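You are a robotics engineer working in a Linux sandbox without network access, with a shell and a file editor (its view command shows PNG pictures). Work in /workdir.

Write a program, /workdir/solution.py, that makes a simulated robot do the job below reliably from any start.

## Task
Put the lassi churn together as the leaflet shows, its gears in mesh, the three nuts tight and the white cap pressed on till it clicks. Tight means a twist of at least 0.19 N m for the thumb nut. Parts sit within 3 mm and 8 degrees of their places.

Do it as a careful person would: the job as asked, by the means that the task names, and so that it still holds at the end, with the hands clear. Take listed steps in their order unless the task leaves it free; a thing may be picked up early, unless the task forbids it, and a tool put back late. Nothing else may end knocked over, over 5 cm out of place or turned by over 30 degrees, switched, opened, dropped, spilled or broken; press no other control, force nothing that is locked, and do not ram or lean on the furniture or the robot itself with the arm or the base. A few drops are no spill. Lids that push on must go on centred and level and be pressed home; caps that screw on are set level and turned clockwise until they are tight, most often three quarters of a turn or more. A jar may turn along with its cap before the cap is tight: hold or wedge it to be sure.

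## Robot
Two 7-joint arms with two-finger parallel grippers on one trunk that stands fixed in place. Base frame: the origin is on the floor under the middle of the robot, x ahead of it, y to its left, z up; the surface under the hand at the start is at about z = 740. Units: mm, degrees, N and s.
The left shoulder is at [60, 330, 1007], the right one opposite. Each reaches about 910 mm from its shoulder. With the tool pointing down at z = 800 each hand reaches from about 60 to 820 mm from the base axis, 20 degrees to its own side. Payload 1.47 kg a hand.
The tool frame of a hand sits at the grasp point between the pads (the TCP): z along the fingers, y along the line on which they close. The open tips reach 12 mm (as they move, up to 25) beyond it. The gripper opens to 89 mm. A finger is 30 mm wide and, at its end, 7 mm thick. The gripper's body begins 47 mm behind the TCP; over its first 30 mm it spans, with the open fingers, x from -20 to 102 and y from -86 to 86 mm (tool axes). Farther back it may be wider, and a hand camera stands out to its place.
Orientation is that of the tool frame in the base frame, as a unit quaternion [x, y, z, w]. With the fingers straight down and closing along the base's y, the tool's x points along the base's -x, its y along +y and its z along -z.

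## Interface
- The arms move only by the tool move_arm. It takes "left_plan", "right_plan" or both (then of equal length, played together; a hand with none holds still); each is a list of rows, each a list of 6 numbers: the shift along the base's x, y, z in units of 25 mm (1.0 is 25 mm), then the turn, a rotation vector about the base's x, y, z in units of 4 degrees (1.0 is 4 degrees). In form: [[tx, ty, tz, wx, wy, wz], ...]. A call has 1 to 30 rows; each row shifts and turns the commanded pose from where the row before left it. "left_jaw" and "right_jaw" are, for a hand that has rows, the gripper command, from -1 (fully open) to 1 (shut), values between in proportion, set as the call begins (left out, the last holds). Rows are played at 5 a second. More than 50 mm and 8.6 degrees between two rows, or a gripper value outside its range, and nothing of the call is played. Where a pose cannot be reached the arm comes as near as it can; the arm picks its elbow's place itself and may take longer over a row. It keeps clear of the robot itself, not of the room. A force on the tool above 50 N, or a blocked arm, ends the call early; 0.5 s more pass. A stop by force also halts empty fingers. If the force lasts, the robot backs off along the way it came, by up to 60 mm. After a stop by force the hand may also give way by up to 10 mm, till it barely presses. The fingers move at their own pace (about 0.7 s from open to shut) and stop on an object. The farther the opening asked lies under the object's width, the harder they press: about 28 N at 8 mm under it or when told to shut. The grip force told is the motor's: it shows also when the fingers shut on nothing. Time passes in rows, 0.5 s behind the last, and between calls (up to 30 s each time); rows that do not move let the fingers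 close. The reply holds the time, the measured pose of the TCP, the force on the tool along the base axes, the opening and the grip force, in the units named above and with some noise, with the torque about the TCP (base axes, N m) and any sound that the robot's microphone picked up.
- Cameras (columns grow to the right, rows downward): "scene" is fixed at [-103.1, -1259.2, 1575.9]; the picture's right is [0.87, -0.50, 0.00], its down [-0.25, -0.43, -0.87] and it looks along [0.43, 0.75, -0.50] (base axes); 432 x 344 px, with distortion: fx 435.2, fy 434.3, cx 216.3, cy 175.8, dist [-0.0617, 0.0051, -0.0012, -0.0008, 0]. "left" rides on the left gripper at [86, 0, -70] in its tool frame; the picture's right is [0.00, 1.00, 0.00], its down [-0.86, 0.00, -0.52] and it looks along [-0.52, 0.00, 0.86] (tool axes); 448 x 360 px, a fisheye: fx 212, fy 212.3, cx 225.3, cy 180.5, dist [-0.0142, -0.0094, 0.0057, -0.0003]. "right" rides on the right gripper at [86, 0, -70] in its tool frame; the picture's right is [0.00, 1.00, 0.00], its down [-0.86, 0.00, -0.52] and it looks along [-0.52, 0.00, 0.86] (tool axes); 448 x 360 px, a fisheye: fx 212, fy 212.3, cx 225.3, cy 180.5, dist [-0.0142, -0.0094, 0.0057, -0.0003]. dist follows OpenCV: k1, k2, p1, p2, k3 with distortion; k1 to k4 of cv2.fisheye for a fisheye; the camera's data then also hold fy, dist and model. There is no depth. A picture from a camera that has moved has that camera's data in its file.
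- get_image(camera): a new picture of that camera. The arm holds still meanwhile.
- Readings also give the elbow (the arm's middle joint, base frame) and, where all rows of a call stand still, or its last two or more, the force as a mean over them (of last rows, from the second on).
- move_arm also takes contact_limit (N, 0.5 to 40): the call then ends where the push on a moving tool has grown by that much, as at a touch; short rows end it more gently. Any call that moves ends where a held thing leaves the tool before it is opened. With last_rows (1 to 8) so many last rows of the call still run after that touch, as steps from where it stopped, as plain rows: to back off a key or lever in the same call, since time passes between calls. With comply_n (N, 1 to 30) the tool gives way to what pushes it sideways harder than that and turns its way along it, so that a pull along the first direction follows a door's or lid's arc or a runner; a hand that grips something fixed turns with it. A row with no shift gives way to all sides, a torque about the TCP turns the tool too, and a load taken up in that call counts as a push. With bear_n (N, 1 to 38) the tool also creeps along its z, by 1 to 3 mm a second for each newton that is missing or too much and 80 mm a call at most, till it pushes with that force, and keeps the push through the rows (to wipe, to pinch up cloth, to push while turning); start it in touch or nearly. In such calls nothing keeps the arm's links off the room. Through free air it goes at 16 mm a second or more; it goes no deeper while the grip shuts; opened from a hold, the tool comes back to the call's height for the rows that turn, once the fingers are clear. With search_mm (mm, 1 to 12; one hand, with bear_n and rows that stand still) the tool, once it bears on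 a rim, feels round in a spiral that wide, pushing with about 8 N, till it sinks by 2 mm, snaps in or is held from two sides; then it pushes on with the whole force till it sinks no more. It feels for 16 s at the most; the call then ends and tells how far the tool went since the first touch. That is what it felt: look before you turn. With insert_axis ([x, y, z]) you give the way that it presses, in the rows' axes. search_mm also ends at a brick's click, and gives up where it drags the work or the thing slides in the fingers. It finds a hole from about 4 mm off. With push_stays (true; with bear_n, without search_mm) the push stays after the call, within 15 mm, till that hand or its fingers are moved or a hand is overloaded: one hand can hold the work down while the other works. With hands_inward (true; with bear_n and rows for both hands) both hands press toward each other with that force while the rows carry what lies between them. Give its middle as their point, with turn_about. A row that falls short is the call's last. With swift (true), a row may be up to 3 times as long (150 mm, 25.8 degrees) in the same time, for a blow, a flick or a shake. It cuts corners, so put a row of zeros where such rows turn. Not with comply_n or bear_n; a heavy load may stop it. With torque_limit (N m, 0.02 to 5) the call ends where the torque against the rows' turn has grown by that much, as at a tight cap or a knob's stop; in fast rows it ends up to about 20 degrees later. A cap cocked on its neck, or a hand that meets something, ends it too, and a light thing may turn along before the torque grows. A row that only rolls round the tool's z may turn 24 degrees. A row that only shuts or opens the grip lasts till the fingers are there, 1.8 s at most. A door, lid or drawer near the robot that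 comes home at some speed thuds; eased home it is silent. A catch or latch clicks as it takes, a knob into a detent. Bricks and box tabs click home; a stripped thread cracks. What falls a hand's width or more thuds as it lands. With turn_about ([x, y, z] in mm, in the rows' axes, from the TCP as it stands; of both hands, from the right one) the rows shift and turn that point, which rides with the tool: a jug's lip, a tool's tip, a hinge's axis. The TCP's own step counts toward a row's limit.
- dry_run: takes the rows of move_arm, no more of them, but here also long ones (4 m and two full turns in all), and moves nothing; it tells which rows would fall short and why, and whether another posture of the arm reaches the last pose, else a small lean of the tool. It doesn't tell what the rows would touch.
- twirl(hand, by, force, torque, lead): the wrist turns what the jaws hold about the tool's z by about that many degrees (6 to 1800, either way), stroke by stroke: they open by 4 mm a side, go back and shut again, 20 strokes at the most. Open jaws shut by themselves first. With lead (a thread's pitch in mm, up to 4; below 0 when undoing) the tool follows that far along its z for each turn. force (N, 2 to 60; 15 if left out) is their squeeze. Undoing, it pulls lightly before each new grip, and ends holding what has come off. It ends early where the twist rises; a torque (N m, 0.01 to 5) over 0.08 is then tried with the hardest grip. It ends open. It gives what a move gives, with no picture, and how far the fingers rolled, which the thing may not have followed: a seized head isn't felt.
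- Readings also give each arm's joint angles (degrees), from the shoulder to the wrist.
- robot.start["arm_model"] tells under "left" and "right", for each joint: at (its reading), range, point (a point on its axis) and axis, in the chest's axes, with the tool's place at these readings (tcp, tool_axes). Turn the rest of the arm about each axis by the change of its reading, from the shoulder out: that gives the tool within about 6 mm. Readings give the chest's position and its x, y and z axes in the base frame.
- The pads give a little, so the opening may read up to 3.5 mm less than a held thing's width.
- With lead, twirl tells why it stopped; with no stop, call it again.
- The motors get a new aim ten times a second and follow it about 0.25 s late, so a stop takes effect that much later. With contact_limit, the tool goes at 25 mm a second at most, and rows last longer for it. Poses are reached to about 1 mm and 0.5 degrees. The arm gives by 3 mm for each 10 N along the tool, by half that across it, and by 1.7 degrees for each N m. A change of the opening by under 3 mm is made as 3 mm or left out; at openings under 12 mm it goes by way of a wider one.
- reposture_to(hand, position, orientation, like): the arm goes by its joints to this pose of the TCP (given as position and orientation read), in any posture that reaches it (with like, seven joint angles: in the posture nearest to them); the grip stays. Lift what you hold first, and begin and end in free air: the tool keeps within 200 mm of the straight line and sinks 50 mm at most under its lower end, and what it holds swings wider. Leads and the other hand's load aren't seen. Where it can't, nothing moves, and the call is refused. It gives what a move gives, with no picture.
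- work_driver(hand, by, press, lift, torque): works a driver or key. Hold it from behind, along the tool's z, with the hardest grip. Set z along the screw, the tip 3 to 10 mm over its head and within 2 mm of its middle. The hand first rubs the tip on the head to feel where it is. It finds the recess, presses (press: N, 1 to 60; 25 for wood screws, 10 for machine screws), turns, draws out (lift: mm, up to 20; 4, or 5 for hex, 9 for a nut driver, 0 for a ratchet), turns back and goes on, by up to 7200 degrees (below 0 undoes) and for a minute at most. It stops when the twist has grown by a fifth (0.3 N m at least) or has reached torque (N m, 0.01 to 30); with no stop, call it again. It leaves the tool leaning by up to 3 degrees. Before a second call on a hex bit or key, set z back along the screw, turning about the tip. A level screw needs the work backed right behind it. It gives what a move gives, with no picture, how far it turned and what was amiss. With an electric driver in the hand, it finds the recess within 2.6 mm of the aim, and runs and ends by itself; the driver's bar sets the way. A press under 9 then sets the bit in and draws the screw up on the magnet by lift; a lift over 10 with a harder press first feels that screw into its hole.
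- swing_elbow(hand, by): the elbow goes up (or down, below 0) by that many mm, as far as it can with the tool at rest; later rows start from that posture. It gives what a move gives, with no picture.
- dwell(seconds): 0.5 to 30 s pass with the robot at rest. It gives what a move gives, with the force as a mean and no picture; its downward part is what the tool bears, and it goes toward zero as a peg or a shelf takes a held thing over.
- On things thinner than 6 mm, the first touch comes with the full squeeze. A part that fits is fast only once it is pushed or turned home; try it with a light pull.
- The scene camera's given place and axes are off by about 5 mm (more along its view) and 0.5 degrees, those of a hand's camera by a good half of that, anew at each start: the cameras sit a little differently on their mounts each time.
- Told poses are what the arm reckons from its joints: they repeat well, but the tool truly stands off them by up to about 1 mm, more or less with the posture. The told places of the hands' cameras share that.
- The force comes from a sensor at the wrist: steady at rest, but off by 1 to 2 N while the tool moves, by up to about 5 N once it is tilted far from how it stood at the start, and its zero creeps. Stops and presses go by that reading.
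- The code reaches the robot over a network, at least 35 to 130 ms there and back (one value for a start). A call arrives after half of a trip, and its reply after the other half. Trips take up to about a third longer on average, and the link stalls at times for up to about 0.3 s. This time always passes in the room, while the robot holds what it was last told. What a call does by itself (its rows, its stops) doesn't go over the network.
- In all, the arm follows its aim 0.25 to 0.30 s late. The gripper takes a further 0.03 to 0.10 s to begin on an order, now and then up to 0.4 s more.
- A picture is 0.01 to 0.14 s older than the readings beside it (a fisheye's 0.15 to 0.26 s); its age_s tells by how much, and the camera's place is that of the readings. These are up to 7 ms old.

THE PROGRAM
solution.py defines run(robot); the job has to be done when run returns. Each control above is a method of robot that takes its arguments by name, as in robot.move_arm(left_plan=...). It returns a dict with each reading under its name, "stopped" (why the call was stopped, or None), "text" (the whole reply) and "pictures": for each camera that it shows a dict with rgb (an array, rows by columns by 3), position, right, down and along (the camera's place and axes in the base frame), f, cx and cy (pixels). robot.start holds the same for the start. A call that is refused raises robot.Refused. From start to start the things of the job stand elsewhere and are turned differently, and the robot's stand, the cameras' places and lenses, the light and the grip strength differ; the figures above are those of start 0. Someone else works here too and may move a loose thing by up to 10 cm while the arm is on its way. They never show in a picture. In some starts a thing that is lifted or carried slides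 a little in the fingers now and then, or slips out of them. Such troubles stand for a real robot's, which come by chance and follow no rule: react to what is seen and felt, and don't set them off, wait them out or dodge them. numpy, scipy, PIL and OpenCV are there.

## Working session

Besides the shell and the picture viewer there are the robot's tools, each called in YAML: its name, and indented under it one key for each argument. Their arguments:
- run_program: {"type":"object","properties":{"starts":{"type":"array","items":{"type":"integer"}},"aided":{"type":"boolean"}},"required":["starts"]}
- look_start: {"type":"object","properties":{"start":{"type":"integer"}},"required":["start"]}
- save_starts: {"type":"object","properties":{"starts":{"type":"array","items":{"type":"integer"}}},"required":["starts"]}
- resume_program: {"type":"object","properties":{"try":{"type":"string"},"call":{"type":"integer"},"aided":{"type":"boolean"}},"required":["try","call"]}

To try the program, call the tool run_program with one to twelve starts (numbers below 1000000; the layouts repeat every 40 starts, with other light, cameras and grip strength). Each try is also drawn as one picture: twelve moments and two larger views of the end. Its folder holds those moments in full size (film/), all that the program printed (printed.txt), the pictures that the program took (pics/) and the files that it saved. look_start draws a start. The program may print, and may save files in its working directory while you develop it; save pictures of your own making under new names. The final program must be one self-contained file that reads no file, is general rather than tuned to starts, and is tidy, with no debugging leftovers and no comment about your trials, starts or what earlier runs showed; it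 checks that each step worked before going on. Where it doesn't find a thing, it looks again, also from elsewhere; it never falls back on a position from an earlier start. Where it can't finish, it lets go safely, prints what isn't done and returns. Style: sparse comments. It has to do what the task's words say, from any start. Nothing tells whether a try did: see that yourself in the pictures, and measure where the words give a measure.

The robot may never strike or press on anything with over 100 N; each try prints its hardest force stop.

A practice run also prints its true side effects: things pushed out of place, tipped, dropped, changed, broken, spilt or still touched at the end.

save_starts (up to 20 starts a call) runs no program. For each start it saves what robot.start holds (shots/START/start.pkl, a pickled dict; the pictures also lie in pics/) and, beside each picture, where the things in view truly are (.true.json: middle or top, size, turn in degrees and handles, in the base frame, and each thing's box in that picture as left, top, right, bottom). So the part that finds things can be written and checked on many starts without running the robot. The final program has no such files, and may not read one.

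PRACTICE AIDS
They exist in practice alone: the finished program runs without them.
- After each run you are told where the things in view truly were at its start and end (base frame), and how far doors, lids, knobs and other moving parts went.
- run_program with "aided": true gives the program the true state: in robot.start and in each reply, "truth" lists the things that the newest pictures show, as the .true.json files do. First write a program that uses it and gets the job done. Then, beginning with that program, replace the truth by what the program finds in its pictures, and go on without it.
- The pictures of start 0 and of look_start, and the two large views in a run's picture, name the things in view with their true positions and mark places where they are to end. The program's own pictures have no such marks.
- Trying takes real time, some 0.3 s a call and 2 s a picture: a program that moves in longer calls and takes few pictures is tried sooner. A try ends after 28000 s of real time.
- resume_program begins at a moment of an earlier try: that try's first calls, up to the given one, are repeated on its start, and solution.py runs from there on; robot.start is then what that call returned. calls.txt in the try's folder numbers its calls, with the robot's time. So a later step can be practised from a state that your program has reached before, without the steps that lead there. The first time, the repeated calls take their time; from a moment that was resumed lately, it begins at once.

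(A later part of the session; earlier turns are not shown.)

```bash
cd /workdir && ls && wc -l src/*.py && cat dev.py
```

```text
__pycache__
both.sh
build.sh
cad1.pkl
cad1.py
cad2.pkl
cad2.py
cad3.pkl
cad3.py
cadfit.py
cases.py
dev.py
ed.py
exp
geo.py
leaf.py
mkdrop.py
old_calibrate.py
pics
plotD.py
reach.py
runs
shots
solution.py
src
start0
stats.py
t1.py
t_bench.py
t_crank.py
t_drop.py
t_find.py
t_plan.py
t_rec.py
t_scan.py
t_white.py
tf.sh
tr.sh
up.py
v
   106 src/a_geom.py
   142 src/b_shape.py
    25 src/base0.py
    50 src/base1.py
    67 src/c_parts.py
   310 src/d_view.py
   309 src/e_find.py
   295 src/f_bench.py
   158 src/g_arm.py
   226 src/h_grip.py
   657 src/j_job.py
  2345 total
# dev helpers: loads src/[a-z]_*.py into this namespace
import glob,pickle,json,sys,time
for _f in sorted(glob.glob('/workdir/src/[a-y]_*.py')): exec(compile(open(_f).read(),_f,'exec'))
np.set_printoptions(precision=2,suppress=True,linewidth=170)
NOM=shift(86,0,-70); _a=np.arcsin(0.5173); NOM[:3,:3]=np.array([[0,1,0],[-np.cos(_a),0,-np.sin(_a)],[-np.sin(_a),0,np.cos(_a)]]).T
def mkview(pic,cam,opening=89):
    v=View(pic,cam,None,opening); v.hand=v.told@inverse(NOM); v.raw=np.asarray(pic['rgb']); return v
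def loadlog(f,cams):
    out=[]
    for n,side,o in pickle.load(open(f,'rb')):
        v=mkview(o['pictures'][side],cams[side]); v.name=n; v.side=side; out.append(v)
    return out
class P:
    def __init__(s,shape,pose,colour=None): s.shape,s.pose,s.colour=shape,pose,colour
def show(v,parts=(),at=None,half=None,n=300,gain=1.0,img=None,label='',others=()):
    "crop round `at` with the model edges dotted in"
    if at is None: at=apply(parts[0].pose,parts[0].shape.middle)
    if half is None: half=parts[0].shape.radius*1.1+2
    at=np.array(at,float); c=v.project(at[None])[0]; h=half*212/np.linalg.norm(at-v.pose[:3,3]); s=n/(2*h)
    M=np.array([[-s,0,n/2+s*c[0]],[0,-s,n/2+s*c[1]]])
    src=getattr(v,'raw',v.rgb)[...,::-1] if img is None else img
    im=cv2.warpAffine(np.clip(src.astype('f')*gain,0,255).astype(np.uint8),M,(n,n),flags=cv2.INTER_CUBIC)
    for p in parts:
        o=Outline(p.shape,p.pose,v,None,others)
        if len(o.points):
            for q,sd in zip(v.project(apply(p.pose,o.points))@M[:,:2].T+M[:,2],o.sides):
                cv2.circle(im,tuple(int(x) for x in np.round(q*4)),4,(0,255,255) if sd else (255,0,255),-1,cv2.LINE_AA,2)
    if label: cv2.putText(im,str(label),(2,12),0,0.42,(0,0,0),3); cv2.putText(im,str(label),(2,12),0,0.42,(255,255,255),1)
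    return im
def grid(ims,cols,f='v/a.jpg'):
    ims=list(ims); ims+=[np.zeros_like(ims[0])]*(-len(ims)%cols)
    cv2.imwrite(f,np.vstack([np.hstack(ims[i:i+cols]) for i in range(0,len(ims),cols)]),[cv2.IMWRITE_JPEG_QUALITY,88])
def sift_ba(cam,V):
    from scipy.optimize import least_squares
    S=cv2.SIFT_create(contrastThreshold=0.02); F=[]
    for v in V:
        g=cv2.resize(cv2.cvtColor(v.raw,cv2.COLOR_RGB2GRAY),None,fx=2,fy=2,interpolation=cv2.INTER_CUBIC)
        m=np.zeros_like(g); m[:430]=1
        k,d=S.detectAndCompute(g,m); F.append(((np.array([x.pt for x in k])-0.75)/2,d))
    A=[]
    for i,j in itertools.combinations(range(len(V)),2):
        if np.linalg.norm(V[i].told[:3,3]-V[j].told[:3,3])<15: continue
        M=[a for a,b in cv2.BFMatcher().knnMatch(F[i][1],F[j][1],k=2) if a.distance<.75*b.distance]
        if len(M)>5: A.append((i,j,F[i][0][[m.queryIdx for m in M]],F[j][0][[m.trainIdx for m in M]]))
    def res(x):
        cam.mount=nudged(np.eye(4),x); r=[]
        for i,j,a,b in A:
            ra,rb=V[i].rays(a),V[j].rays(b); t=unit(V[i].pose[:3,3]-V[j].pose[:3,3])
            r.append(212*(unit(np.cross(t,ra))*rb).sum(1))
        return np.r_[np.concatenate(r),x/[3,3,3,.3,.3,.3]*.3]
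    x=np.zeros(6)
    for s in (4,1.5,.5): x=least_squares(res,x,loss='cauchy',f_scale=s).x
    r=res(x); print('sift',x,len(r),(abs(r)<1).sum())
def loadlog(f,cams):
    out=[]
    for n,side,o in pickle.load(open(f,'rb')):
        v=mkview(o['pictures'][side],cams[side],o.get('w',89)); v.name=n; v.side=side; v.o=o; out.append(v)
    return out
def cams32():
    c=dict(left=Camera(),right=Camera()); c['right'].mount=nudged(np.eye(4),np.array([3.8,-1,6.8,-.35,.35,.2])); c['left'].mount=nudged(np.eye(4),np.array([-.3,1,2.2,0,.3,0])); return c
def whole(v,n=400,gain=1.2,parts=(),label=''):
    at=v.pose[:3,3]+200*v.rays([225,150]); return show(v,parts,at,140,n,gain,label=label or getattr(v,'name',''))
def loadrun(d):
    c=dict(left=Camera(),right=Camera()); V=loadlog(d+'/log.pkl',c)
    for side in c:
        S=[v for v in V if v.side==side and v.name=='survey'][:6]; calibrate(S)
        if 'learn_colours' in globals(): learn_colours(S)
    return V
KIND=lambda n:{'gear deck':'deck','gear cover':'cover'}.get(n,n if n.endswith('gear') else n.split()[-1])
def tpose(t):
    "pose of a level thing from its truth entry"
    k=KIND(t['name']); R=turn(z=t['yaw']); sh=SHAPES[k]; m=sh.middle.copy()
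    if k=='deck': m[2]=10
    return shift(*t['centre'])@R@shift(*-m)
RUNS=[f'runs/017_start{s}' for s in (45,47,58,69,75,77)]
PAL=dict(table=(150,170,150),wood=(90,150,190),white=(255,255,255),cream=(190,230,240),steel=(130,100,100),black=(0,0,0),brown=(20,50,110),orange=(0,130,255),brass=(0,230,230),red=(0,0,230),green=(0,200,0),blue=(255,0,0),blend=(150,150,170))
class Run:
    "pictures and fits of a traced run"
    def __init__(s,d):
        import os
        s.d=d=d if d.startswith('runs') else glob.glob(f'runs/{d.split(":")[0].zfill(3)}_start{d.split(":")[1]}')[0]
        s.D=D=pickle.load(open(d+'/dbg.pkl','rb')); s.cams={}
        for side,(m,c) in D['cams'].items(): s.cams[side]=Camera(); s.cams[side].mount=m; s.cams[side].cast=c
        F=sorted((int(os.path.basename(f).split('_')[0]),f) for f in glob.glob(d+'/pics/*.png'))
        F=[f for n,f in F if n and 'scene' not in f]; s.meta={v[0]:(v,f) for v,f in zip(D['views'],F)}; s.cache={}; s.fits=D['fits']
    def __getitem__(s,n):
        if isinstance(n,(list,tuple)): return [s[k] for k in n]
        if n not in s.cache:
            (n,side,hand,w,held),f=s.meta[n]; pic=json.load(open(f[:-3]+'json')); pic=pic.get('camera_data',pic); pic['rgb']=cv2.imread(f)[...,::-1]
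            v=View(pic,s.cams[side],hand,w,held and Part(*held)); v.raw=pic['rgb']; v.n=v.name=n; v.side=side; s.cache[n]=v
        return s.cache[n]
    def bench(s,n):
        st=[x for x in s.D['states'] if x['n']<=n][-1]; b=Bench.__new__(Bench)
        b.chart=Chart((250,-720),(1100,760),2.0); b.fine_chart=Chart((250,-720),(1000,760),1.0)
        for k in('loose','built','boards'): setattr(b,k,[Part(*p) for p in st[k]])
        b.front,b.leaflet=st['front'],st['leaflet']; sh=b.chart.places.shape[:2]; b.clutter=np.unpackbits(st['clutter'])[:sh[0]*sh[1]].reshape(sh)>0; b.aims=st['aims']; b.dismissed=[]
        return b
    def showfits(s,n0,n1,n=260,gain=1.1):
        ims=[]
        for k,kind,pose,vs,held in s.fits:
            if n0<=k<=n1:
                for v in s[vs]:
                    if held: v=v.moved(np.eye(4),v.opening)
                    ims.append(show(v,[Part(kind,pose)],half=SHAPES[kind].radius*1.2+6,n=n,gain=gain,label=f'{k} {kind} v{v.n}'))
        return ims
def mosaic(V,z=750,B=None,extra=()):
    ch=Chart((250,-720),(1100,760),2.0); L,w=ch.lay(V,z,lambda v:[v.rgb[...,k] for k in(2,1,0)]); im=np.ascontiguousarray(np.clip(np.moveaxis(L,0,2)*1.2,0,255).astype(np.uint8))
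    if B:
        cv2.drawContours(im,cv2.findContours(np.uint8(B.on_table(ch.places)),cv2.RETR_LIST,cv2.CHAIN_APPROX_NONE)[0],-1,(0,0,255))
    for p in ([*B.loose,*B.built,*B.boards] if B else [])+list(extra):
        q=np.int32((apply(p.pose,p.shape.hull)[:,:2]-ch.low)[:,::-1]/2); cv2.polylines(im,[cv2.convexHull(q)],True,(0,255,255) if p.kind not in WHITE else (255,0,255))
    return im[::-1,::-1]
def survey(R,n0=0): return R[[n for n in R.meta if n>n0][:12]]
```

```bash
cd /workdir && cat src/f_bench.py src/e_find.py
```

```text
# ---------------------------------------------------------------- the bench

class Bench:
    """What is known of the table and the things on it."""

    def __init__(self, views):
        self.chart = chart = Chart((250, -720), (1100, 760), 2.0)
        self.fine_chart = Chart((250, -720), (1000, 760), 1.0)
        self.loose, self.built = [], []
        self.dismissed = []  # places where a patch of colour turned out not to be the part
        (bare,), seen = chart.lay(views, TABLE + 1, lambda view: [view.mask('table wood blend')])
        seen = seen > 0.003
        rows = (bare * seen).sum(axis=1) / (seen.sum(axis=1) + 1)
        self.front = chart.places[np.argmax(ndimage.minimum_filter1d(rows, 7) > 0.5), 0, 0] - 6
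        strange = np.float32((1 - bare) * seen * (chart.places[..., 0] > self.front + 30))
        (_, self.leaflet), = stencil(chart, strange, block(140, 430, 0, 0, (70, 0)).outline, np.arange(-20, 21, 2.0), border=10)
        self.clutter = np.zeros(bare.shape, bool)
        self.take_stock(views)
        strange = ndimage.binary_closing((strange > 0.55) | ~seen, np.ones((5, 5))) & ~self.covered(chart.places, 45, 60)
        strange &= (self.leaflet_distance(chart.places) > 30) & (self.ground(np.dstack([chart.places, bare]), 5) == TABLE)
        lumps = ndimage.binary_dilation(ndimage.binary_opening(strange, np.ones((31, 31))), iterations=40, mask=strange)
        self.clutter = ndimage.binary_dilation(lumps, iterations=7)
        self.loose = [part for part in self.loose if self.on_table(part.middle)]
        self.track(chart, views)

    def take_stock(self, views):
        """Finds everything anew in views of the whole table."""
        self.boards = find_boards(self.chart, views)
        self.loose = [part for part in self.loose if part.kind not in ('deck', 'cover', 'shaft', *WHITE)]
        if self.fitted('deck'):
            deck = self.fitted('deck')[0]
            pose, score = find_plate('deck', Chart(deck.middle - 220, deck.middle + 220, 2.0), views, self.on_table, deck.pose[2, 3])
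            if score > 0.3:
                self.shift_churn(level(pose) @ inverse(level(deck.pose)))
        else:
            pose, score = find_pot(self.chart, views, self.on_table)
            if score < 0.25:
                raise Mishap('the pot is not to be seen')
            if self.built:
                pose = pose @ turn(z=180 * round((yaw_of(self.pot.pose) - yaw_of(pose)) / 180))
                self.shift_churn(pose @ inverse(self.pot.pose))
            else:
                self.built.append(Part('pot', pose))
        for kind, z in ('deck', BOARD + 12), ('cover', BOARD + 6):
            if self.wanted(kind):
                pose, score = find_plate(kind, self.chart, views, lambda p: self.on_table(p) & ~self.covered(p, 4, 60), z)
                if score > 0.28:
                    self.loose.append(Part(kind, pose))
        if self.wanted('shaft'):
            self.suspect('shaft', apply(self.boards[0].pose, HOLDER))
        self.track(self.chart, views)

    def track(self, chart, views):
        """Forgets the small parts that the views no longer show, and notes those that are new."""
        tidy = self.tidied(views)
        (bare,), seen = chart.lay(tidy, BOARD, lambda view: [view.mask('table wood blend')])
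        bare[seen < 0.003] = 0.5
        open_ground = self.on_table(chart.places) & ~self.covered(chart.places, 3, 60)
        for kinds in [[kind] for kind in PAINT if kind in PATCH and kind not in WHITE] + [['crank'], WHITE]:
            if not any(map(self.wanted, kinds)):
                continue
            size = int((2 * PATCH.get(kinds[0], 25) + 36) / chart.cell)
            found = spots(kinds[0], chart, tidy, (TABLE + 8, BOARD + 8), ndimage.uniform_filter(bare, size))
            found = [spot for spot in found if chart.at(open_ground, spot[1])] + self.strays(kinds[0], views)
            found = sorted([spot for spot in found if chart.at(seen, spot[1]) > 0.01], key=lambda spot: -spot[0])
            self.loose = [part for part in self.loose if part.kind not in kinds or not chart.holds(part.middle, 25)
                          or chart.at(seen, part.middle + polar(np.arange(0, 360, 60), 15)).min() < 0.1
                          or any(apart(part.middle, point) < 0.5 * part.shape.radius + 6 for _, point in found)]
            for score, point in found:
                lacking = sum(map(self.wanted, kinds)) > sum(part.kind in kinds for part in self.loose)
                known = [part.middle for part in self.loose if part.shape.radius < 60] + self.dismissed
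                if (score > 0.42 or lacking and score > 0.17) and all(apart(point, other) > 15 for other in known):
                    self.suspect(kinds[0], point - 8 * UP)

    def tidied(self, views):
        """The views with nothing in them but the open table: no churn, leaflet or floor."""
        tall = np.maximum(self.heights(self.chart, self.boards + self.loose), (TABLE + RIM) * self.in_pot(self.chart.places))
        tall = cv2.dilate(tall, np.ones((3, 3))) + ~self.on_table(self.chart.places, 7)
        return [view.without(self.chart, tall) for view in views]

    def strays(self, kind, views):
        """Patches of a part that has fallen into the pot, or onto the deck or the cover."""
        found = []
        for base in (self.fitted('deck') or [self.pot]) + [part for part in self.loose if part.kind in ('deck', 'cover')]:
            chart = Chart(base.middle - 110, base.middle + 110, 2.0)
            heights = base.pose[2, 3] + np.array([8, 26] if base in self.built else [8])
            if kind not in WHITE and (base.kind != 'pot' or kind == 'star'):
                found += [(score, point) for score, point in spots(kind, chart, views, heights, np.ones(chart.places.shape[:2]))
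                          if apart(point, base.middle) < 95 and all(apart(point, part.middle) > 15 for part in self.fitted(kind))]
        return [(0.4 * min(score, 1), point) for score, point in found]

    def suspect(self, kind, place):
        self.loose.append(Part(kind, shift(*place - SHAPES[kind].middle * [1, 1, 0]), False))

    def remove(self, part):
        """Forgets a part that has been picked up, and what has been fitted after it."""
        if part in self.built:
            del self.built[self.built.index(part):]
        else:
            self.loose.remove(part)

    def add_to_churn(self, part):
        self.built.append(part)
        self.loose = [other for other in self.loose if self.wanted(other.kind) or other.kind in WHITE]

    def dismiss(self, part):
        self.loose = [other for other in self.loose if other is not part]
        self.dismissed.append(part.middle)

    def measure(self, part, views):
        """Measures a loose part and its neighbours in close views; one that is not there is forgotten."""
        middle = part.middle
        for board in self.boards:
            if box_distance(apply(inverse(board.pose), middle), board.shape.low, board.shape.high) < 60:
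                board.pose, _ = fit(board.shape, board.pose, views, (2, 2, 0.01, 0.01, 0.01, 0.7), 'wood', reaches=(4, 2, 1))
        if part.kind in ('shaft', 'deck', 'cover'):
            self.measure_large(part, views)
        else:
            self.identify(part, views)
        if part not in self.loose:
            self.track(Chart(middle - 150, middle + 150, 2.0), views)
        for other in list(self.loose):
            if not other.sure and other.kind != 'shaft' and apart(other.middle, middle) < 45 + other.shape.girth:
                self.identify(other, views, keep=True)
        ranked = self.built + sorted(self.loose, key=lambda other: (other is not part, not other.sure))
        self.loose = [other for other in self.loose if not any(
            first.kind == other.kind and np.linalg.norm(first.middle - other.middle) < 9 for first in ranked[:ranked.index(other)])]

    def identify(self, part, views, keep=False):
        if part.kind == 'sleeve' and self.in_pot(part.middle):
            pose, score = self.scan('sleeve', views, self.pot.middle, 68)
            score, kind = score + 0.1, part.kind
        else:
            kinds = [kind for kind in WHITE if self.wanted(kind)] if part.kind in WHITE else [part.kind]
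            if part.kind in (*WHITE, 'spacer') and apart(part.middle, self.pot.middle) > 86:
                views = self.tidied(views)
            pose, score, kind = best_of((*recognise(kind, views, part.middle, self.ground), kind) for kind in kinds)
        if score > 0.6:
            part.become(kind, pose)
        elif not keep:
            self.dismiss(part)

    def scan(self, kind, views, point, reach):
        places = Chart(point - reach, point + reach, 3.0).places
        free = self.on_table(places) & (self.in_pot(places, -4) | ~self.covered(places, 1, 60)) & (self.leaflet_distance(places) > 14)
        places = [place for place in places[free] if apart(place, point) < reach and all(apart(place, other) > 12 for other in self.dismissed)]
        places = np.reshape(places, (-1, 2))
        return scan(kind, views, lifted(places, self.ground(lifted(places, 0))), self.built)

    def seek_shaft(self, views):
        pose, score = self.scan('shaft', views, (self.boards[0].middle + self.pot.middle) / 2, 380)
        if score > 0.42:
            self.loose.append(Part('shaft', pose))

    def measure_large(self, part, views):
        if part.kind == 'shaft':
            holder = self.boards[0].pose @ shift(*HOLDER)
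            pose, score = best_of(refit(Part('shaft', holder @ turn(z=yaw)), views, (3, 3, 0.3, 1, 1, 8), self.boards[:1], 3)
                                  for yaw in range(0, 90, 30))
            pose = squared('shaft', pose, views, np.arange(-44, 45, 2.0), self.boards[:1])
            if score < 0.4:
                lying, agreement = self.scan('shaft', views, part.middle, 50 if part.sure else 150)
                pose, score = best_of([(pose, score), (lying, agreement - 0.2)])
        else:
            pose, score = refit(part, views, (4, 4, 3, 5, 5, 4), spread=4)
            if score < 0.33:
                chart = Chart(part.middle - 200, part.middle + 200, 2.0)
                pose, score = best_of([(pose, score)] + [find_plate(part.kind, chart, views, self.on_table, z)
                                                         for z in (BOARD + 6, part.pose[2, 3], part.pose[2, 3] + 25)])
        if score > 0.28:
            part.become(part.kind, pose)
        else:
            self.dismiss(part)

    def measure_churn(self, views, shaken=False):
        """Measures what is built so far; tells whether it is still there."""
        base = (self.fitted('deck') or self.built)[0]
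        first = self.built.index(base)
        slack, others = (2, 2, 0.7, 0.1, 0.1, 2), self.built[first + 1:] * bool(first)
        pose, score = refit(base, views, slack, others, 3)
        if base is self.pot:
            if shaken or apart(pose[:3, 3], base.pose[:3, 3]) > 4:
                pose, score = fit(base.shape, turned_by_ears(pose, views, range(-20, 21)), views, slack, reaches=(1, 0.5))
        elif shaken or score < 0.4:
            pose, score = best_of(fit(base.shape, pose @ turn(z=yaw), views, slack, None, others, (2.5, 1, 0.5)) for yaw in range(-12, 13, 4))
        if score < 0.25:
            return False
        self.shift_churn(shift(z=base.pose[2, 3] - pose[2, 3]) @ level(pose) @ inverse(level(base.pose)))
        last = self.built[-1]
        if last.kind in ('shaft', 'star', 'sleeve'):
            self.built[1].pose, _ = refit(self.built[1], views, (0.5, 0.5, 0.05, 2, 2, 1), [self.pot, *self.built[2:]])
        elif last.kind in TEETH:
            last.pose, _ = refit(last, views, (1, 1, 0.05, 0.05, 0.05, 4), self.built[first + 1:-1])
        elif not self.wanted('nut') and self.wanted('crank'):
            gear = self.fitted('large gear')[0]
            gear.pose = shift(*apply(base.pose, LARGE_PIN)) @ turn(z=yaw_of(gear.pose))
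            gear.pose = squared(gear.kind, gear.pose, views, np.arange(-44, 45, 2.0), self.fitted('cover'))
        return True

    def screens(self, part):
        """The things that may hide some of a loose part."""
        return self.boards[:part.kind == 'shaft'] + self.built[:5] * (part in self.loose)

    def candidates(self, kind, near):
        """The loose parts that may be of this kind, the nearest first."""
        found = [part for part in self.loose if part.kind == kind or not part.sure and {kind, part.kind} <= {*WHITE}]
        return sorted(found, key=lambda part: apart(part.middle, near))

    @property
    def pot(self):
        return self.built[0]

    def fitted(self, kind):
        return [part for part in self.built if part.kind == kind]

    def wanted(self, kind):
        return COUNT.get(kind, 1) - len(self.fitted(kind))

    def shift_churn(self, change):
        for part in self.built:
            part.pose = change @ part.pose

    def leaflet_distance(self, points, z=TABLE):
        """Level distance from the leaning leaflet, as it stands at height z."""
        local = (points[..., :2] - self.leaflet[:2, 3]) @ self.leaflet[:2, :2]
        return box_distance(local, np.array([0.43 * (z - TABLE), -220]), np.array([400, 220]))

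    def on_table(self, points, from_edge=-4):
        within = abs(points[..., 1] - np.mean([board.pose[1, 3] for board in self.boards])) < 570
        return within & (points[..., 0] > self.front + from_edge) & (self.leaflet_distance(points) > 4) & ~self.chart.at(self.clutter, points)

    def in_pot(self, points, grow=0):
        return (np.linalg.norm(points[..., :2] - self.pot.middle[:2], axis=-1) < 78 + grow) & (self.wanted('deck') > 0)

    def covered(self, points, margin, least_radius=0):
        """Which points lie under or by a known thing."""
        heights = paint(self.chart, [part for part in self.built + self.loose if part.shape.radius > least_radius])
        return self.chart.at(ndimage.distance_transform_edt(heights <= TABLE) * self.chart.cell, points) < margin

    def ground(self, points, grow=0):
        """Height of the flat support under points, with the supports' edges moved out by `grow`."""
        height = TABLE + 3 * self.in_pot(points, grow)
        for board in self.boards:
            inside = abs(apply(inverse(board.pose), points)[..., :2]) < board.shape.high[:2] - 1 + grow
            height = np.where(inside.all(axis=-1), BOARD, height)
        for deck in self.fitted('deck'):
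            height = np.where(np.linalg.norm((points - deck.pose[:3, 3])[..., :2], axis=-1) < 86 + grow, deck.pose[2, 3], height)
        return height

    def heights(self, chart, without=()):
        heights = paint(chart, [part for part in self.boards + self.built + self.loose if part not in without])
        local = (chart.places - self.leaflet[:2, 3]) @ self.leaflet[:2, :2]
        leaflet = np.clip((local[..., 0] + 3) / 0.43, 0, 280) * (abs(local[..., 1]) < 222)
        return np.float32(np.maximum(heights, TABLE + np.maximum(leaflet, 45 * self.chart.at(self.clutter, chart.places))))
< truncated lines 255-344 >
...S[kind].radius + 5
    return rays[near], weights[tuple(pixels[near].T)]


def middle_of_patch(kind, views, point):
    """Where the sight lines through the middles of the part's patches meet."""
    for _ in range(3):
        normal, pull = 0.004 * np.eye(3), 0.004 * point
        for view in views:
            rays, weights = patch_rays(kind, view, point)
            if len(rays):
                eye, ray = view.pose[:3, 3], unit(weights @ rays)
                normal += np.eye(3) - np.outer(ray, ray)
                pull += eye - ray * (ray @ eye)
        point = np.linalg.solve(normal, pull)
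    return point


def guesses(kind, views, middle):
    """Poses whose silhouettes are centred on a point, those first that stay within the patches and fill them."""
    poses, shape = np.array(attitudes(kind)), SHAPES[kind]
    points = np.einsum('kij,nj->kni', poses[:, :3, :3], shape.bulk - shape.middle)
    normal, pull = 0.05 * np.eye(3), np.zeros((len(poses), 3))
    for view in views:
        across = np.linalg.svd((middle - view.pose[:3, 3])[None])[2][1:]
        cells = np.sort(np.round(points @ across.T / 4) @ [1, 1j], axis=1)
        first = np.diff(cells, axis=1, prepend=1e3) != 0
        centre = 4 * (cells * first).sum(axis=1) / first.sum(axis=1)
        normal += across.T @ across
        pull += np.c_[centre.real, centre.imag] @ across
    places = middle - pull @ np.linalg.inv(normal)
    poses[:, :3, 3], points = places - poses[:, :3, :3] @ shape.middle, points[:, :150] + places[:, None]
    scores = np.zeros(len(poses))
    for view in views:
        pixels, rays = np.float32(view.project(points)), patch_rays(kind, view, middle)[0]
        scale = view.focal[0] / np.linalg.norm(middle - view.pose[:3, 3])
        scores += sample(cv2.GaussianBlur(view.mask(TINT[kind]), (0, 0), 1.5 * scale), pixels).mean(axis=1)
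        marks = np.float32(view.project(np.random.default_rng(0).permutation(rays)[:50]))
        for mark in marks:
            scores += np.exp(-np.square(pixels - mark).sum(axis=2).min(axis=1) / (4 * scale) ** 2) / len(marks)
    return poses[np.argsort(-scores)]


def overlap(kind, pose, view):
    """How well the part's silhouette and its patch of colour coincide, from 0 to 1."""
    shape, eye, back = SHAPES[kind], view.pose[:3, 3], inverse(pose)
    middle = apply(pose, shape.middle)
    size = 1.2 * shape.radius * view.focal[0] / np.linalg.norm(middle - eye)
    pixels = view.project(middle) + size * np.dstack(np.mgrid[-1:1:36j, -1:1:36j])
    covered = shape.hit(apply(back, eye), apply(back, eye + view.rays(pixels).reshape(-1, 3)), True).reshape(36, 36)
    clear, mask = (np.clip(sample(image, pixels), 0, 1) for image in (view.clear, view.mask(TINT[kind])))
    return (clear * covered * mask).sum() / ((clear * np.maximum(covered, mask)).sum() + 1)


def bore_shade(shape, pose, view):
    """Above zero if the bore is dark where the view looks into it, below zero if it is not."""
    bore, total = shape.bores[0], 0.0
    for z, sense in (bore.z0, -1), (bore.z1, 1):
        facing_eye = sense * unit(apply(inverse(pose), view.pose[:3, 3]) - z * UP)[2]
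        if not shape.contains((z + sense) * UP):
            rings = polar(np.arange(0, 360, 30), np.array([[0.4 * bore.circle[1]], [0.75 * shape.girth]])) + z * UP
            within, around = np.median(sample(view.tones, view.project(apply(pose, rings)))[..., 0], axis=1)
            total += np.clip(4 * facing_eye - 0.6, 0, 1) * np.clip((around - within) / 0.12 - 1, -1, 1)
    return total


def attitudes(kind):
    """Ways in which a part may be lying."""
    if kind == 'crank':
        return [turn(z=yaw) @ turn(y=pitch) @ turn(x=roll) for yaw in range(0, 360, 6) for pitch in (-22, -8, 0, 9, 22)
                for roll in (0, 20, -20, 55, -55, 90, -90, 115, -115, 180)]
    period, step = (360 / TEETH[kind], 90 / TEETH[kind]) if kind in TEETH else (PERIOD.get(kind, 1), 12)
    tilts = (0, 14, 28) if kind == 'star' else (0, 20, 38, 58, 90) if kind in REVERSIBLE else (0, 18, 36, 58, 90, 118, 150, 180)
    return [turn(*polar(way, tilt)) @ turn(z=yaw) for tilt in tilts
            for way in np.arange(0, 360, 360 if tilt % 180 == 0 else 45 if tilt < 25 else 24) for yaw in np.arange(0, period, step)]


def reversed_pose(kind, pose):
    return pose @ shift(z=2 * SHAPES[kind].middle[2]) @ turn(x=180)


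def best_of(trials):
    return max(trials, key=lambda trial: trial[1])


def refit(part, views, slack, others=(), spread=2.0):
    """The pose, near the one expected, at which a part agrees best with the views, and how well it does."""
    starts = [shift(*step) @ part.pose for step in np.r_[np.zeros((1, 3)), polar(np.arange(0, 360, 90), spread)]]
    colour = None if part.kind in (*WHITE, 'deck') else part.colour
    return best_of(fit(part.shape, start, views, slack, colour, others, (2, 1, 0.5), part.pose) for start in starts)


def evidence(shape, pose, views, colour, others=()):
    """How well a silhouette agrees with the views, and how many inner edges the shape explains."""
    outlines = [o for o in (Outline(shape, pose, view, colour, others) for view in views) if len(o.points) > 10]
    if not outlines:
        return 0.0
    agreement, inner = np.concatenate([o.agreement(pose) for o in outlines]), np.concatenate([o.sides == 0 for o in outlines])
    return float((agreement - 0.17 * inner).sum() / ((~inner).sum() + 5))


def squared(kind, pose, views, turns, others=()):
    """The pose turned by that one of the turns at which the faint edges of the part's square show best."""
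    slips = np.array(list(itertools.product(np.arange(-1.5, 1.6, 0.5), repeat=2)))[:, None]

    def contrast(trial, view):
        outline = Outline(SHAPES[kind], trial, view, None, others)
        on_square = abs(abs(outline.points[:, :2]).max(axis=1) - 4.2) < 0.3
        points, directions = outline.points[on_square], outline.directions[on_square]
        if len(points) < 10:
            return 0.0
        pixels = view.project(apply(trial, points))
        across = unit(view.project(apply(trial, points + 0.1 * directions)) - pixels)[:, ::-1] * [-0.8, 0.8]
        slopes = sample(view.tones, pixels + across + slips) - sample(view.tones, pixels - across + slips)
        edge = np.unique(np.cross(points, directions).round(1) + 0.0, axis=0, return_inverse=True)[1].ravel()
        return sum(np.linalg.norm(slopes[:, edge == k].sum(axis=1), axis=1) for k in set(edge)).max() / np.sqrt(len(points))

    return max((pose @ turn(z=angle) for angle in turns), key=lambda trial: sum(contrast(trial, view) for view in views))


def recognise(kind, views, point, ground):
    """The pose of a part that lies near a point, and how well it agrees with the views; ground gives heights."""
    shape, colour = SHAPES[kind], None if kind in WHITE else TINT[kind]
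    middle = middle_of_patch(kind, views, point)
    poses = guesses(kind, views, middle)

    def settled(pose, slack, reaches):
        pose, _ = fit(shape, pose, views, slack, colour, reaches=reaches)
        filled = np.mean([overlap(kind, pose, view) for view in views])
        score = evidence(shape, pose, views, colour)
        if colour:
            score += 0.5 * filled
        else:
            shade = np.mean([bore_shade(shape, pose, view) for view in views])
            score = score * np.sqrt(shape.girth / 11) + min(filled, 0.42) + 0.2 * min(shade, 0.4) - 0.22
        cloud = apply(pose, shape.cloud)
        afloat = max((cloud[:, 2] - ground(cloud, 3)).min(), (ground(cloud, -3) - cloud[:, 2]).max())
        return pose, score - 0.015 * np.clip(afloat - 2, 0, 12)

    def polished(starts, slack):
        reaches = (5, 2.5, 1.2) if shape.radius > 40 else (2.5, 1.2)
        trials = sorted((settled(pose, slack, reaches) for pose in starts), key=lambda trial: -trial[1])
        return best_of(settled(pose, slack, (1.2, 0.6)) for pose, _ in trials[:3])

    flat = [shift(z=z - apply(pose, shape.cloud)[:, 2].min()) @ pose for sense in (1, -1)
            for pose in poses[sense * poses[:, 2, 2] > 0.999][:4] for z in {float(ground(middle, grow)) for grow in (-4, 4)}]
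    leaning = polished(poses[:30], (4, 4, 4, 15, 15, 15))
    for _ in range(2):
        about = leaning[0] @ shift(*shape.solids[0].middle)
        starts = [about @ flip @ turn(*lean) @ inverse(about) @ leaning[0]
                  for flip in (turn(), turn(x=180)) for lean in np.r_[np.zeros((1, 3)), polar(np.arange(0, 360, 60), 14)]]
        leaning = best_of([leaning, polished(starts, (4, 4, 4, 15, 15, 15))])
    pose, score = polished(flat + [level(leaning[0])], (4, 4, 1, 0.1, 0.1, 8))
    sink = min((ground(middle, grow) - apply(pose, shape.cloud)[:, 2].min() for grow in (-4, 4)), key=abs)
    pose, score = best_of([(shift(z=sink * (abs(sink) < 3.5)) @ pose, score + 0.03 + 0.6 / shape.radius), leaning])
    if kind in ('small gear', 'large gear'):
        pose = squared(kind, pose, views, np.arange(0, 180, 360 / TEETH[kind]))
    return reversed_pose(kind, pose) if kind in REVERSIBLE and pose[2, 2] < 0 else pose, score


def edge_scores(shape, pose, places, views, others):
    """For a shape in this attitude on each of some neighbouring places, how much of its outline lies along edges."""
    total, count, typical = np.zeros(len(places)), 5, shift(*places.mean(axis=0)) @ pose
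    for view in views:
        outline = Outline(shape, typical, view, None, others)
        points, directions = outline.points[::3], outline.directions[::3]
        run = view.project(apply(typical, points + directions)) - view.project(apply(typical, points))
        pixels = view.project(places[:, None] + apply(pose, np.r_[shape.bulk[:10], points]))
        x, y = np.moveaxis(np.int32(np.clip(pixels + 0.5, 0, np.array(view.rgb.shape[1::-1]) - 1)), 2, 0)
        edges = view.creases[np.int32(np.round(bearing(run.T) / 22.5)) % 8, y[:, 10:], x[:, 10:]].sum(axis=1)
        total += edges * (1 - view.masks['wood'][y[:, :10], x[:, :10]].mean(axis=1))
        count += len(points) / np.sqrt(outline.share + 1e-3)
    return total / count


def scan(kind, views, places, others):
    """Finds a grey part that lies on one of these places by its edges; returns its pose and how well it agrees."""
    shape, found, trials = SHAPES[kind], [], [(np.eye(4), 0.0)]
    if kind == 'shaft':
        poses = [turn(z=yaw) @ turn(y=LYING_SHAFT) for yaw in range(0, 180, 6)]
    else:
        poses = [turn()] + [turn(z=yaw) @ turn(y=90) for yaw in range(0, 180, 15)]
    poses = [shift(*-apply(pose, shape.middle)[:2], -apply(pose, shape.hull)[:, 2].min()) @ pose for pose in poses]
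    tiles = np.floor(places[:, :2] / 50) @ [1, 1j]
    for tile in (places[tiles == number] for number in np.unique(tiles)):
        near = facing(views, tile.mean(axis=0), 3)
        for pose in poses:
            scores = edge_scores(shape, pose, tile, near, others)
            found.append((scores.max(), tile[np.argmax(scores)], pose, near))
    for _, place, pose, near in sorted(found, key=lambda entry: -entry[0])[:24]:
        for yaw, slide in itertools.product((0, 180), (-8, 0, 8)) if kind == 'shaft' else [(0, 0)]:
            trial, _ = fit(shape, shift(*place) @ turn(z=yaw) @ pose @ shift(z=slide), near, (4, 4, 1, 1.5, 1.5, 5), None, others)
            bulk = apply(trial, shape.bulk[:60])
            grey = [(view.shows(bulk, others) * sample(view.mask(GREY), view.project(bulk[None]))).mean() for view in near]
            trials.append((trial, evidence(shape, trial, near, None, others) * np.clip(sum(sorted(grey)[-2:]) / 1.2, 0, 1)))
    return best_of(trials)


def find_plate(kind, chart, views, allowed, z):
    """The pose of the deck or the cover, and how well it agrees with the views."""
    def looks(view):
        return [view.mask(PAINT[kind])] if kind == 'deck' else [view.mask('glass steel white'), view.mask('glass steel white blend')]

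    shape, trials = SHAPES[kind], []
    for layer in np.float32(chart.lay(views, z, looks)[0] * allowed(chart.places)):
        starts = [stencil(chart, layer, shape.solids[0].outline, np.arange(first, first + 60, 5))[0] for first in range(0, 360, 60)]
        for _, start in sorted(starts, key=lambda found: -found[0])[:3]:
            near = facing(views, apply(start, z * UP), 3)
            pose, _ = fit(shape, shift(z=z) @ start, near, (6, 6, 5, 5, 5, 5), PAINT.get(kind), reaches=(7, 4, 2))
            trials.append(fit(shape, pose, near, (4, 4, 4, 5, 5, 3), reaches=(3, 1.5, 0.7)))
    return best_of(trials)


def turned_by_ears(pose, views, turns, others=()):
    """The pot's pose, turned by one of the turns if its ears show clearly better there."""
    def support(angle):
        trial = pose @ turn(z=angle)
        outlines = [o for o in (Outline(SHAPES['pot'], trial, view, None, others) for view in views) if len(o.points) > 10]
        return sum((o.agreement(trial) - 0.2)[abs(o.points[:, 0]) > 84].sum() for o in outlines) + 5 * (angle == 0)

    return pose @ turn(z=max(turns, key=support))


def find_pot(chart, views, allowed):
    """The pose of the open pot, and how well it agrees with the views."""
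    shape, slack = SHAPES['pot'], (8, 8, 0.5, 0.1, 0.1, 5)

    def edginess(view):
        slope = np.hypot(*np.gradient(view.tones[..., 0]))
        return [slope / (slope + 0.03), view.mask('steel glass black')]

    (edges, steel), _ = chart.lay(views, TABLE + RIM, edginess)
    radius = np.hypot(*np.mgrid[-48:49, -48:49]) * chart.cell
    rim, beside, within = (zone / zone.sum() for zone in (abs(radius - 80) < 3, abs(abs(radius - 80) - 10) < 4, radius < 76))
    scores = cv2.filter2D(edges, -1, rim - beside) + 0.15 * cv2.filter2D(steel, -1, within) - ~allowed(chart.places)
    pose = shift(*chart.places[np.unravel_index(np.argmax(scores), scores.shape)], TABLE)
    views = facing(views, apply(pose, RIM * UP), 3)
    pose, _ = fit(shape, pose, views, slack, reaches=(6, 3, 1.5))
    pose, score = fit(shape, turned_by_ears(pose, views, range(180)), views, slack, reaches=(1.5, 0.7))
    return shift(*pose[:2, 3], TABLE) @ turn(z=yaw_of(pose)), score


def find_boards(chart, views):
    (layer,), _ = chart.lay(views, BOARD, lambda view: [view.mask('wood')])
    found = stencil(chart, layer, block(322, 288, 0, 0).outline, np.arange(-20, 21, 2.0), 2, border=15)
    boards = []
    for kind, (_, pose) in zip(('gear board', 'deck board'), sorted(found, key=lambda f: f[1][1, 3])):
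        pose = shift(z=BOARD) @ pose
        pose, _ = fit(SHAPES[kind], pose, facing(views, pose[:3, 3], 4), (5, 5, 0.1, 0.01, 0.01, 2), 'wood', reaches=(5, 2))
        boards.append(Part(kind, pose))
    return boards


def facing(views, point, count):
    """The views that show a point best."""
    def merit(view):
        eye = view.pose[:3, 3]
        return view.shows(point + polar(np.arange(0, 360, 45), 40)).mean() * (eye[2] - point[2]) / np.linalg.norm(eye - point) ** 3
    return sorted(views, key=merit)[::-1][:count]
```

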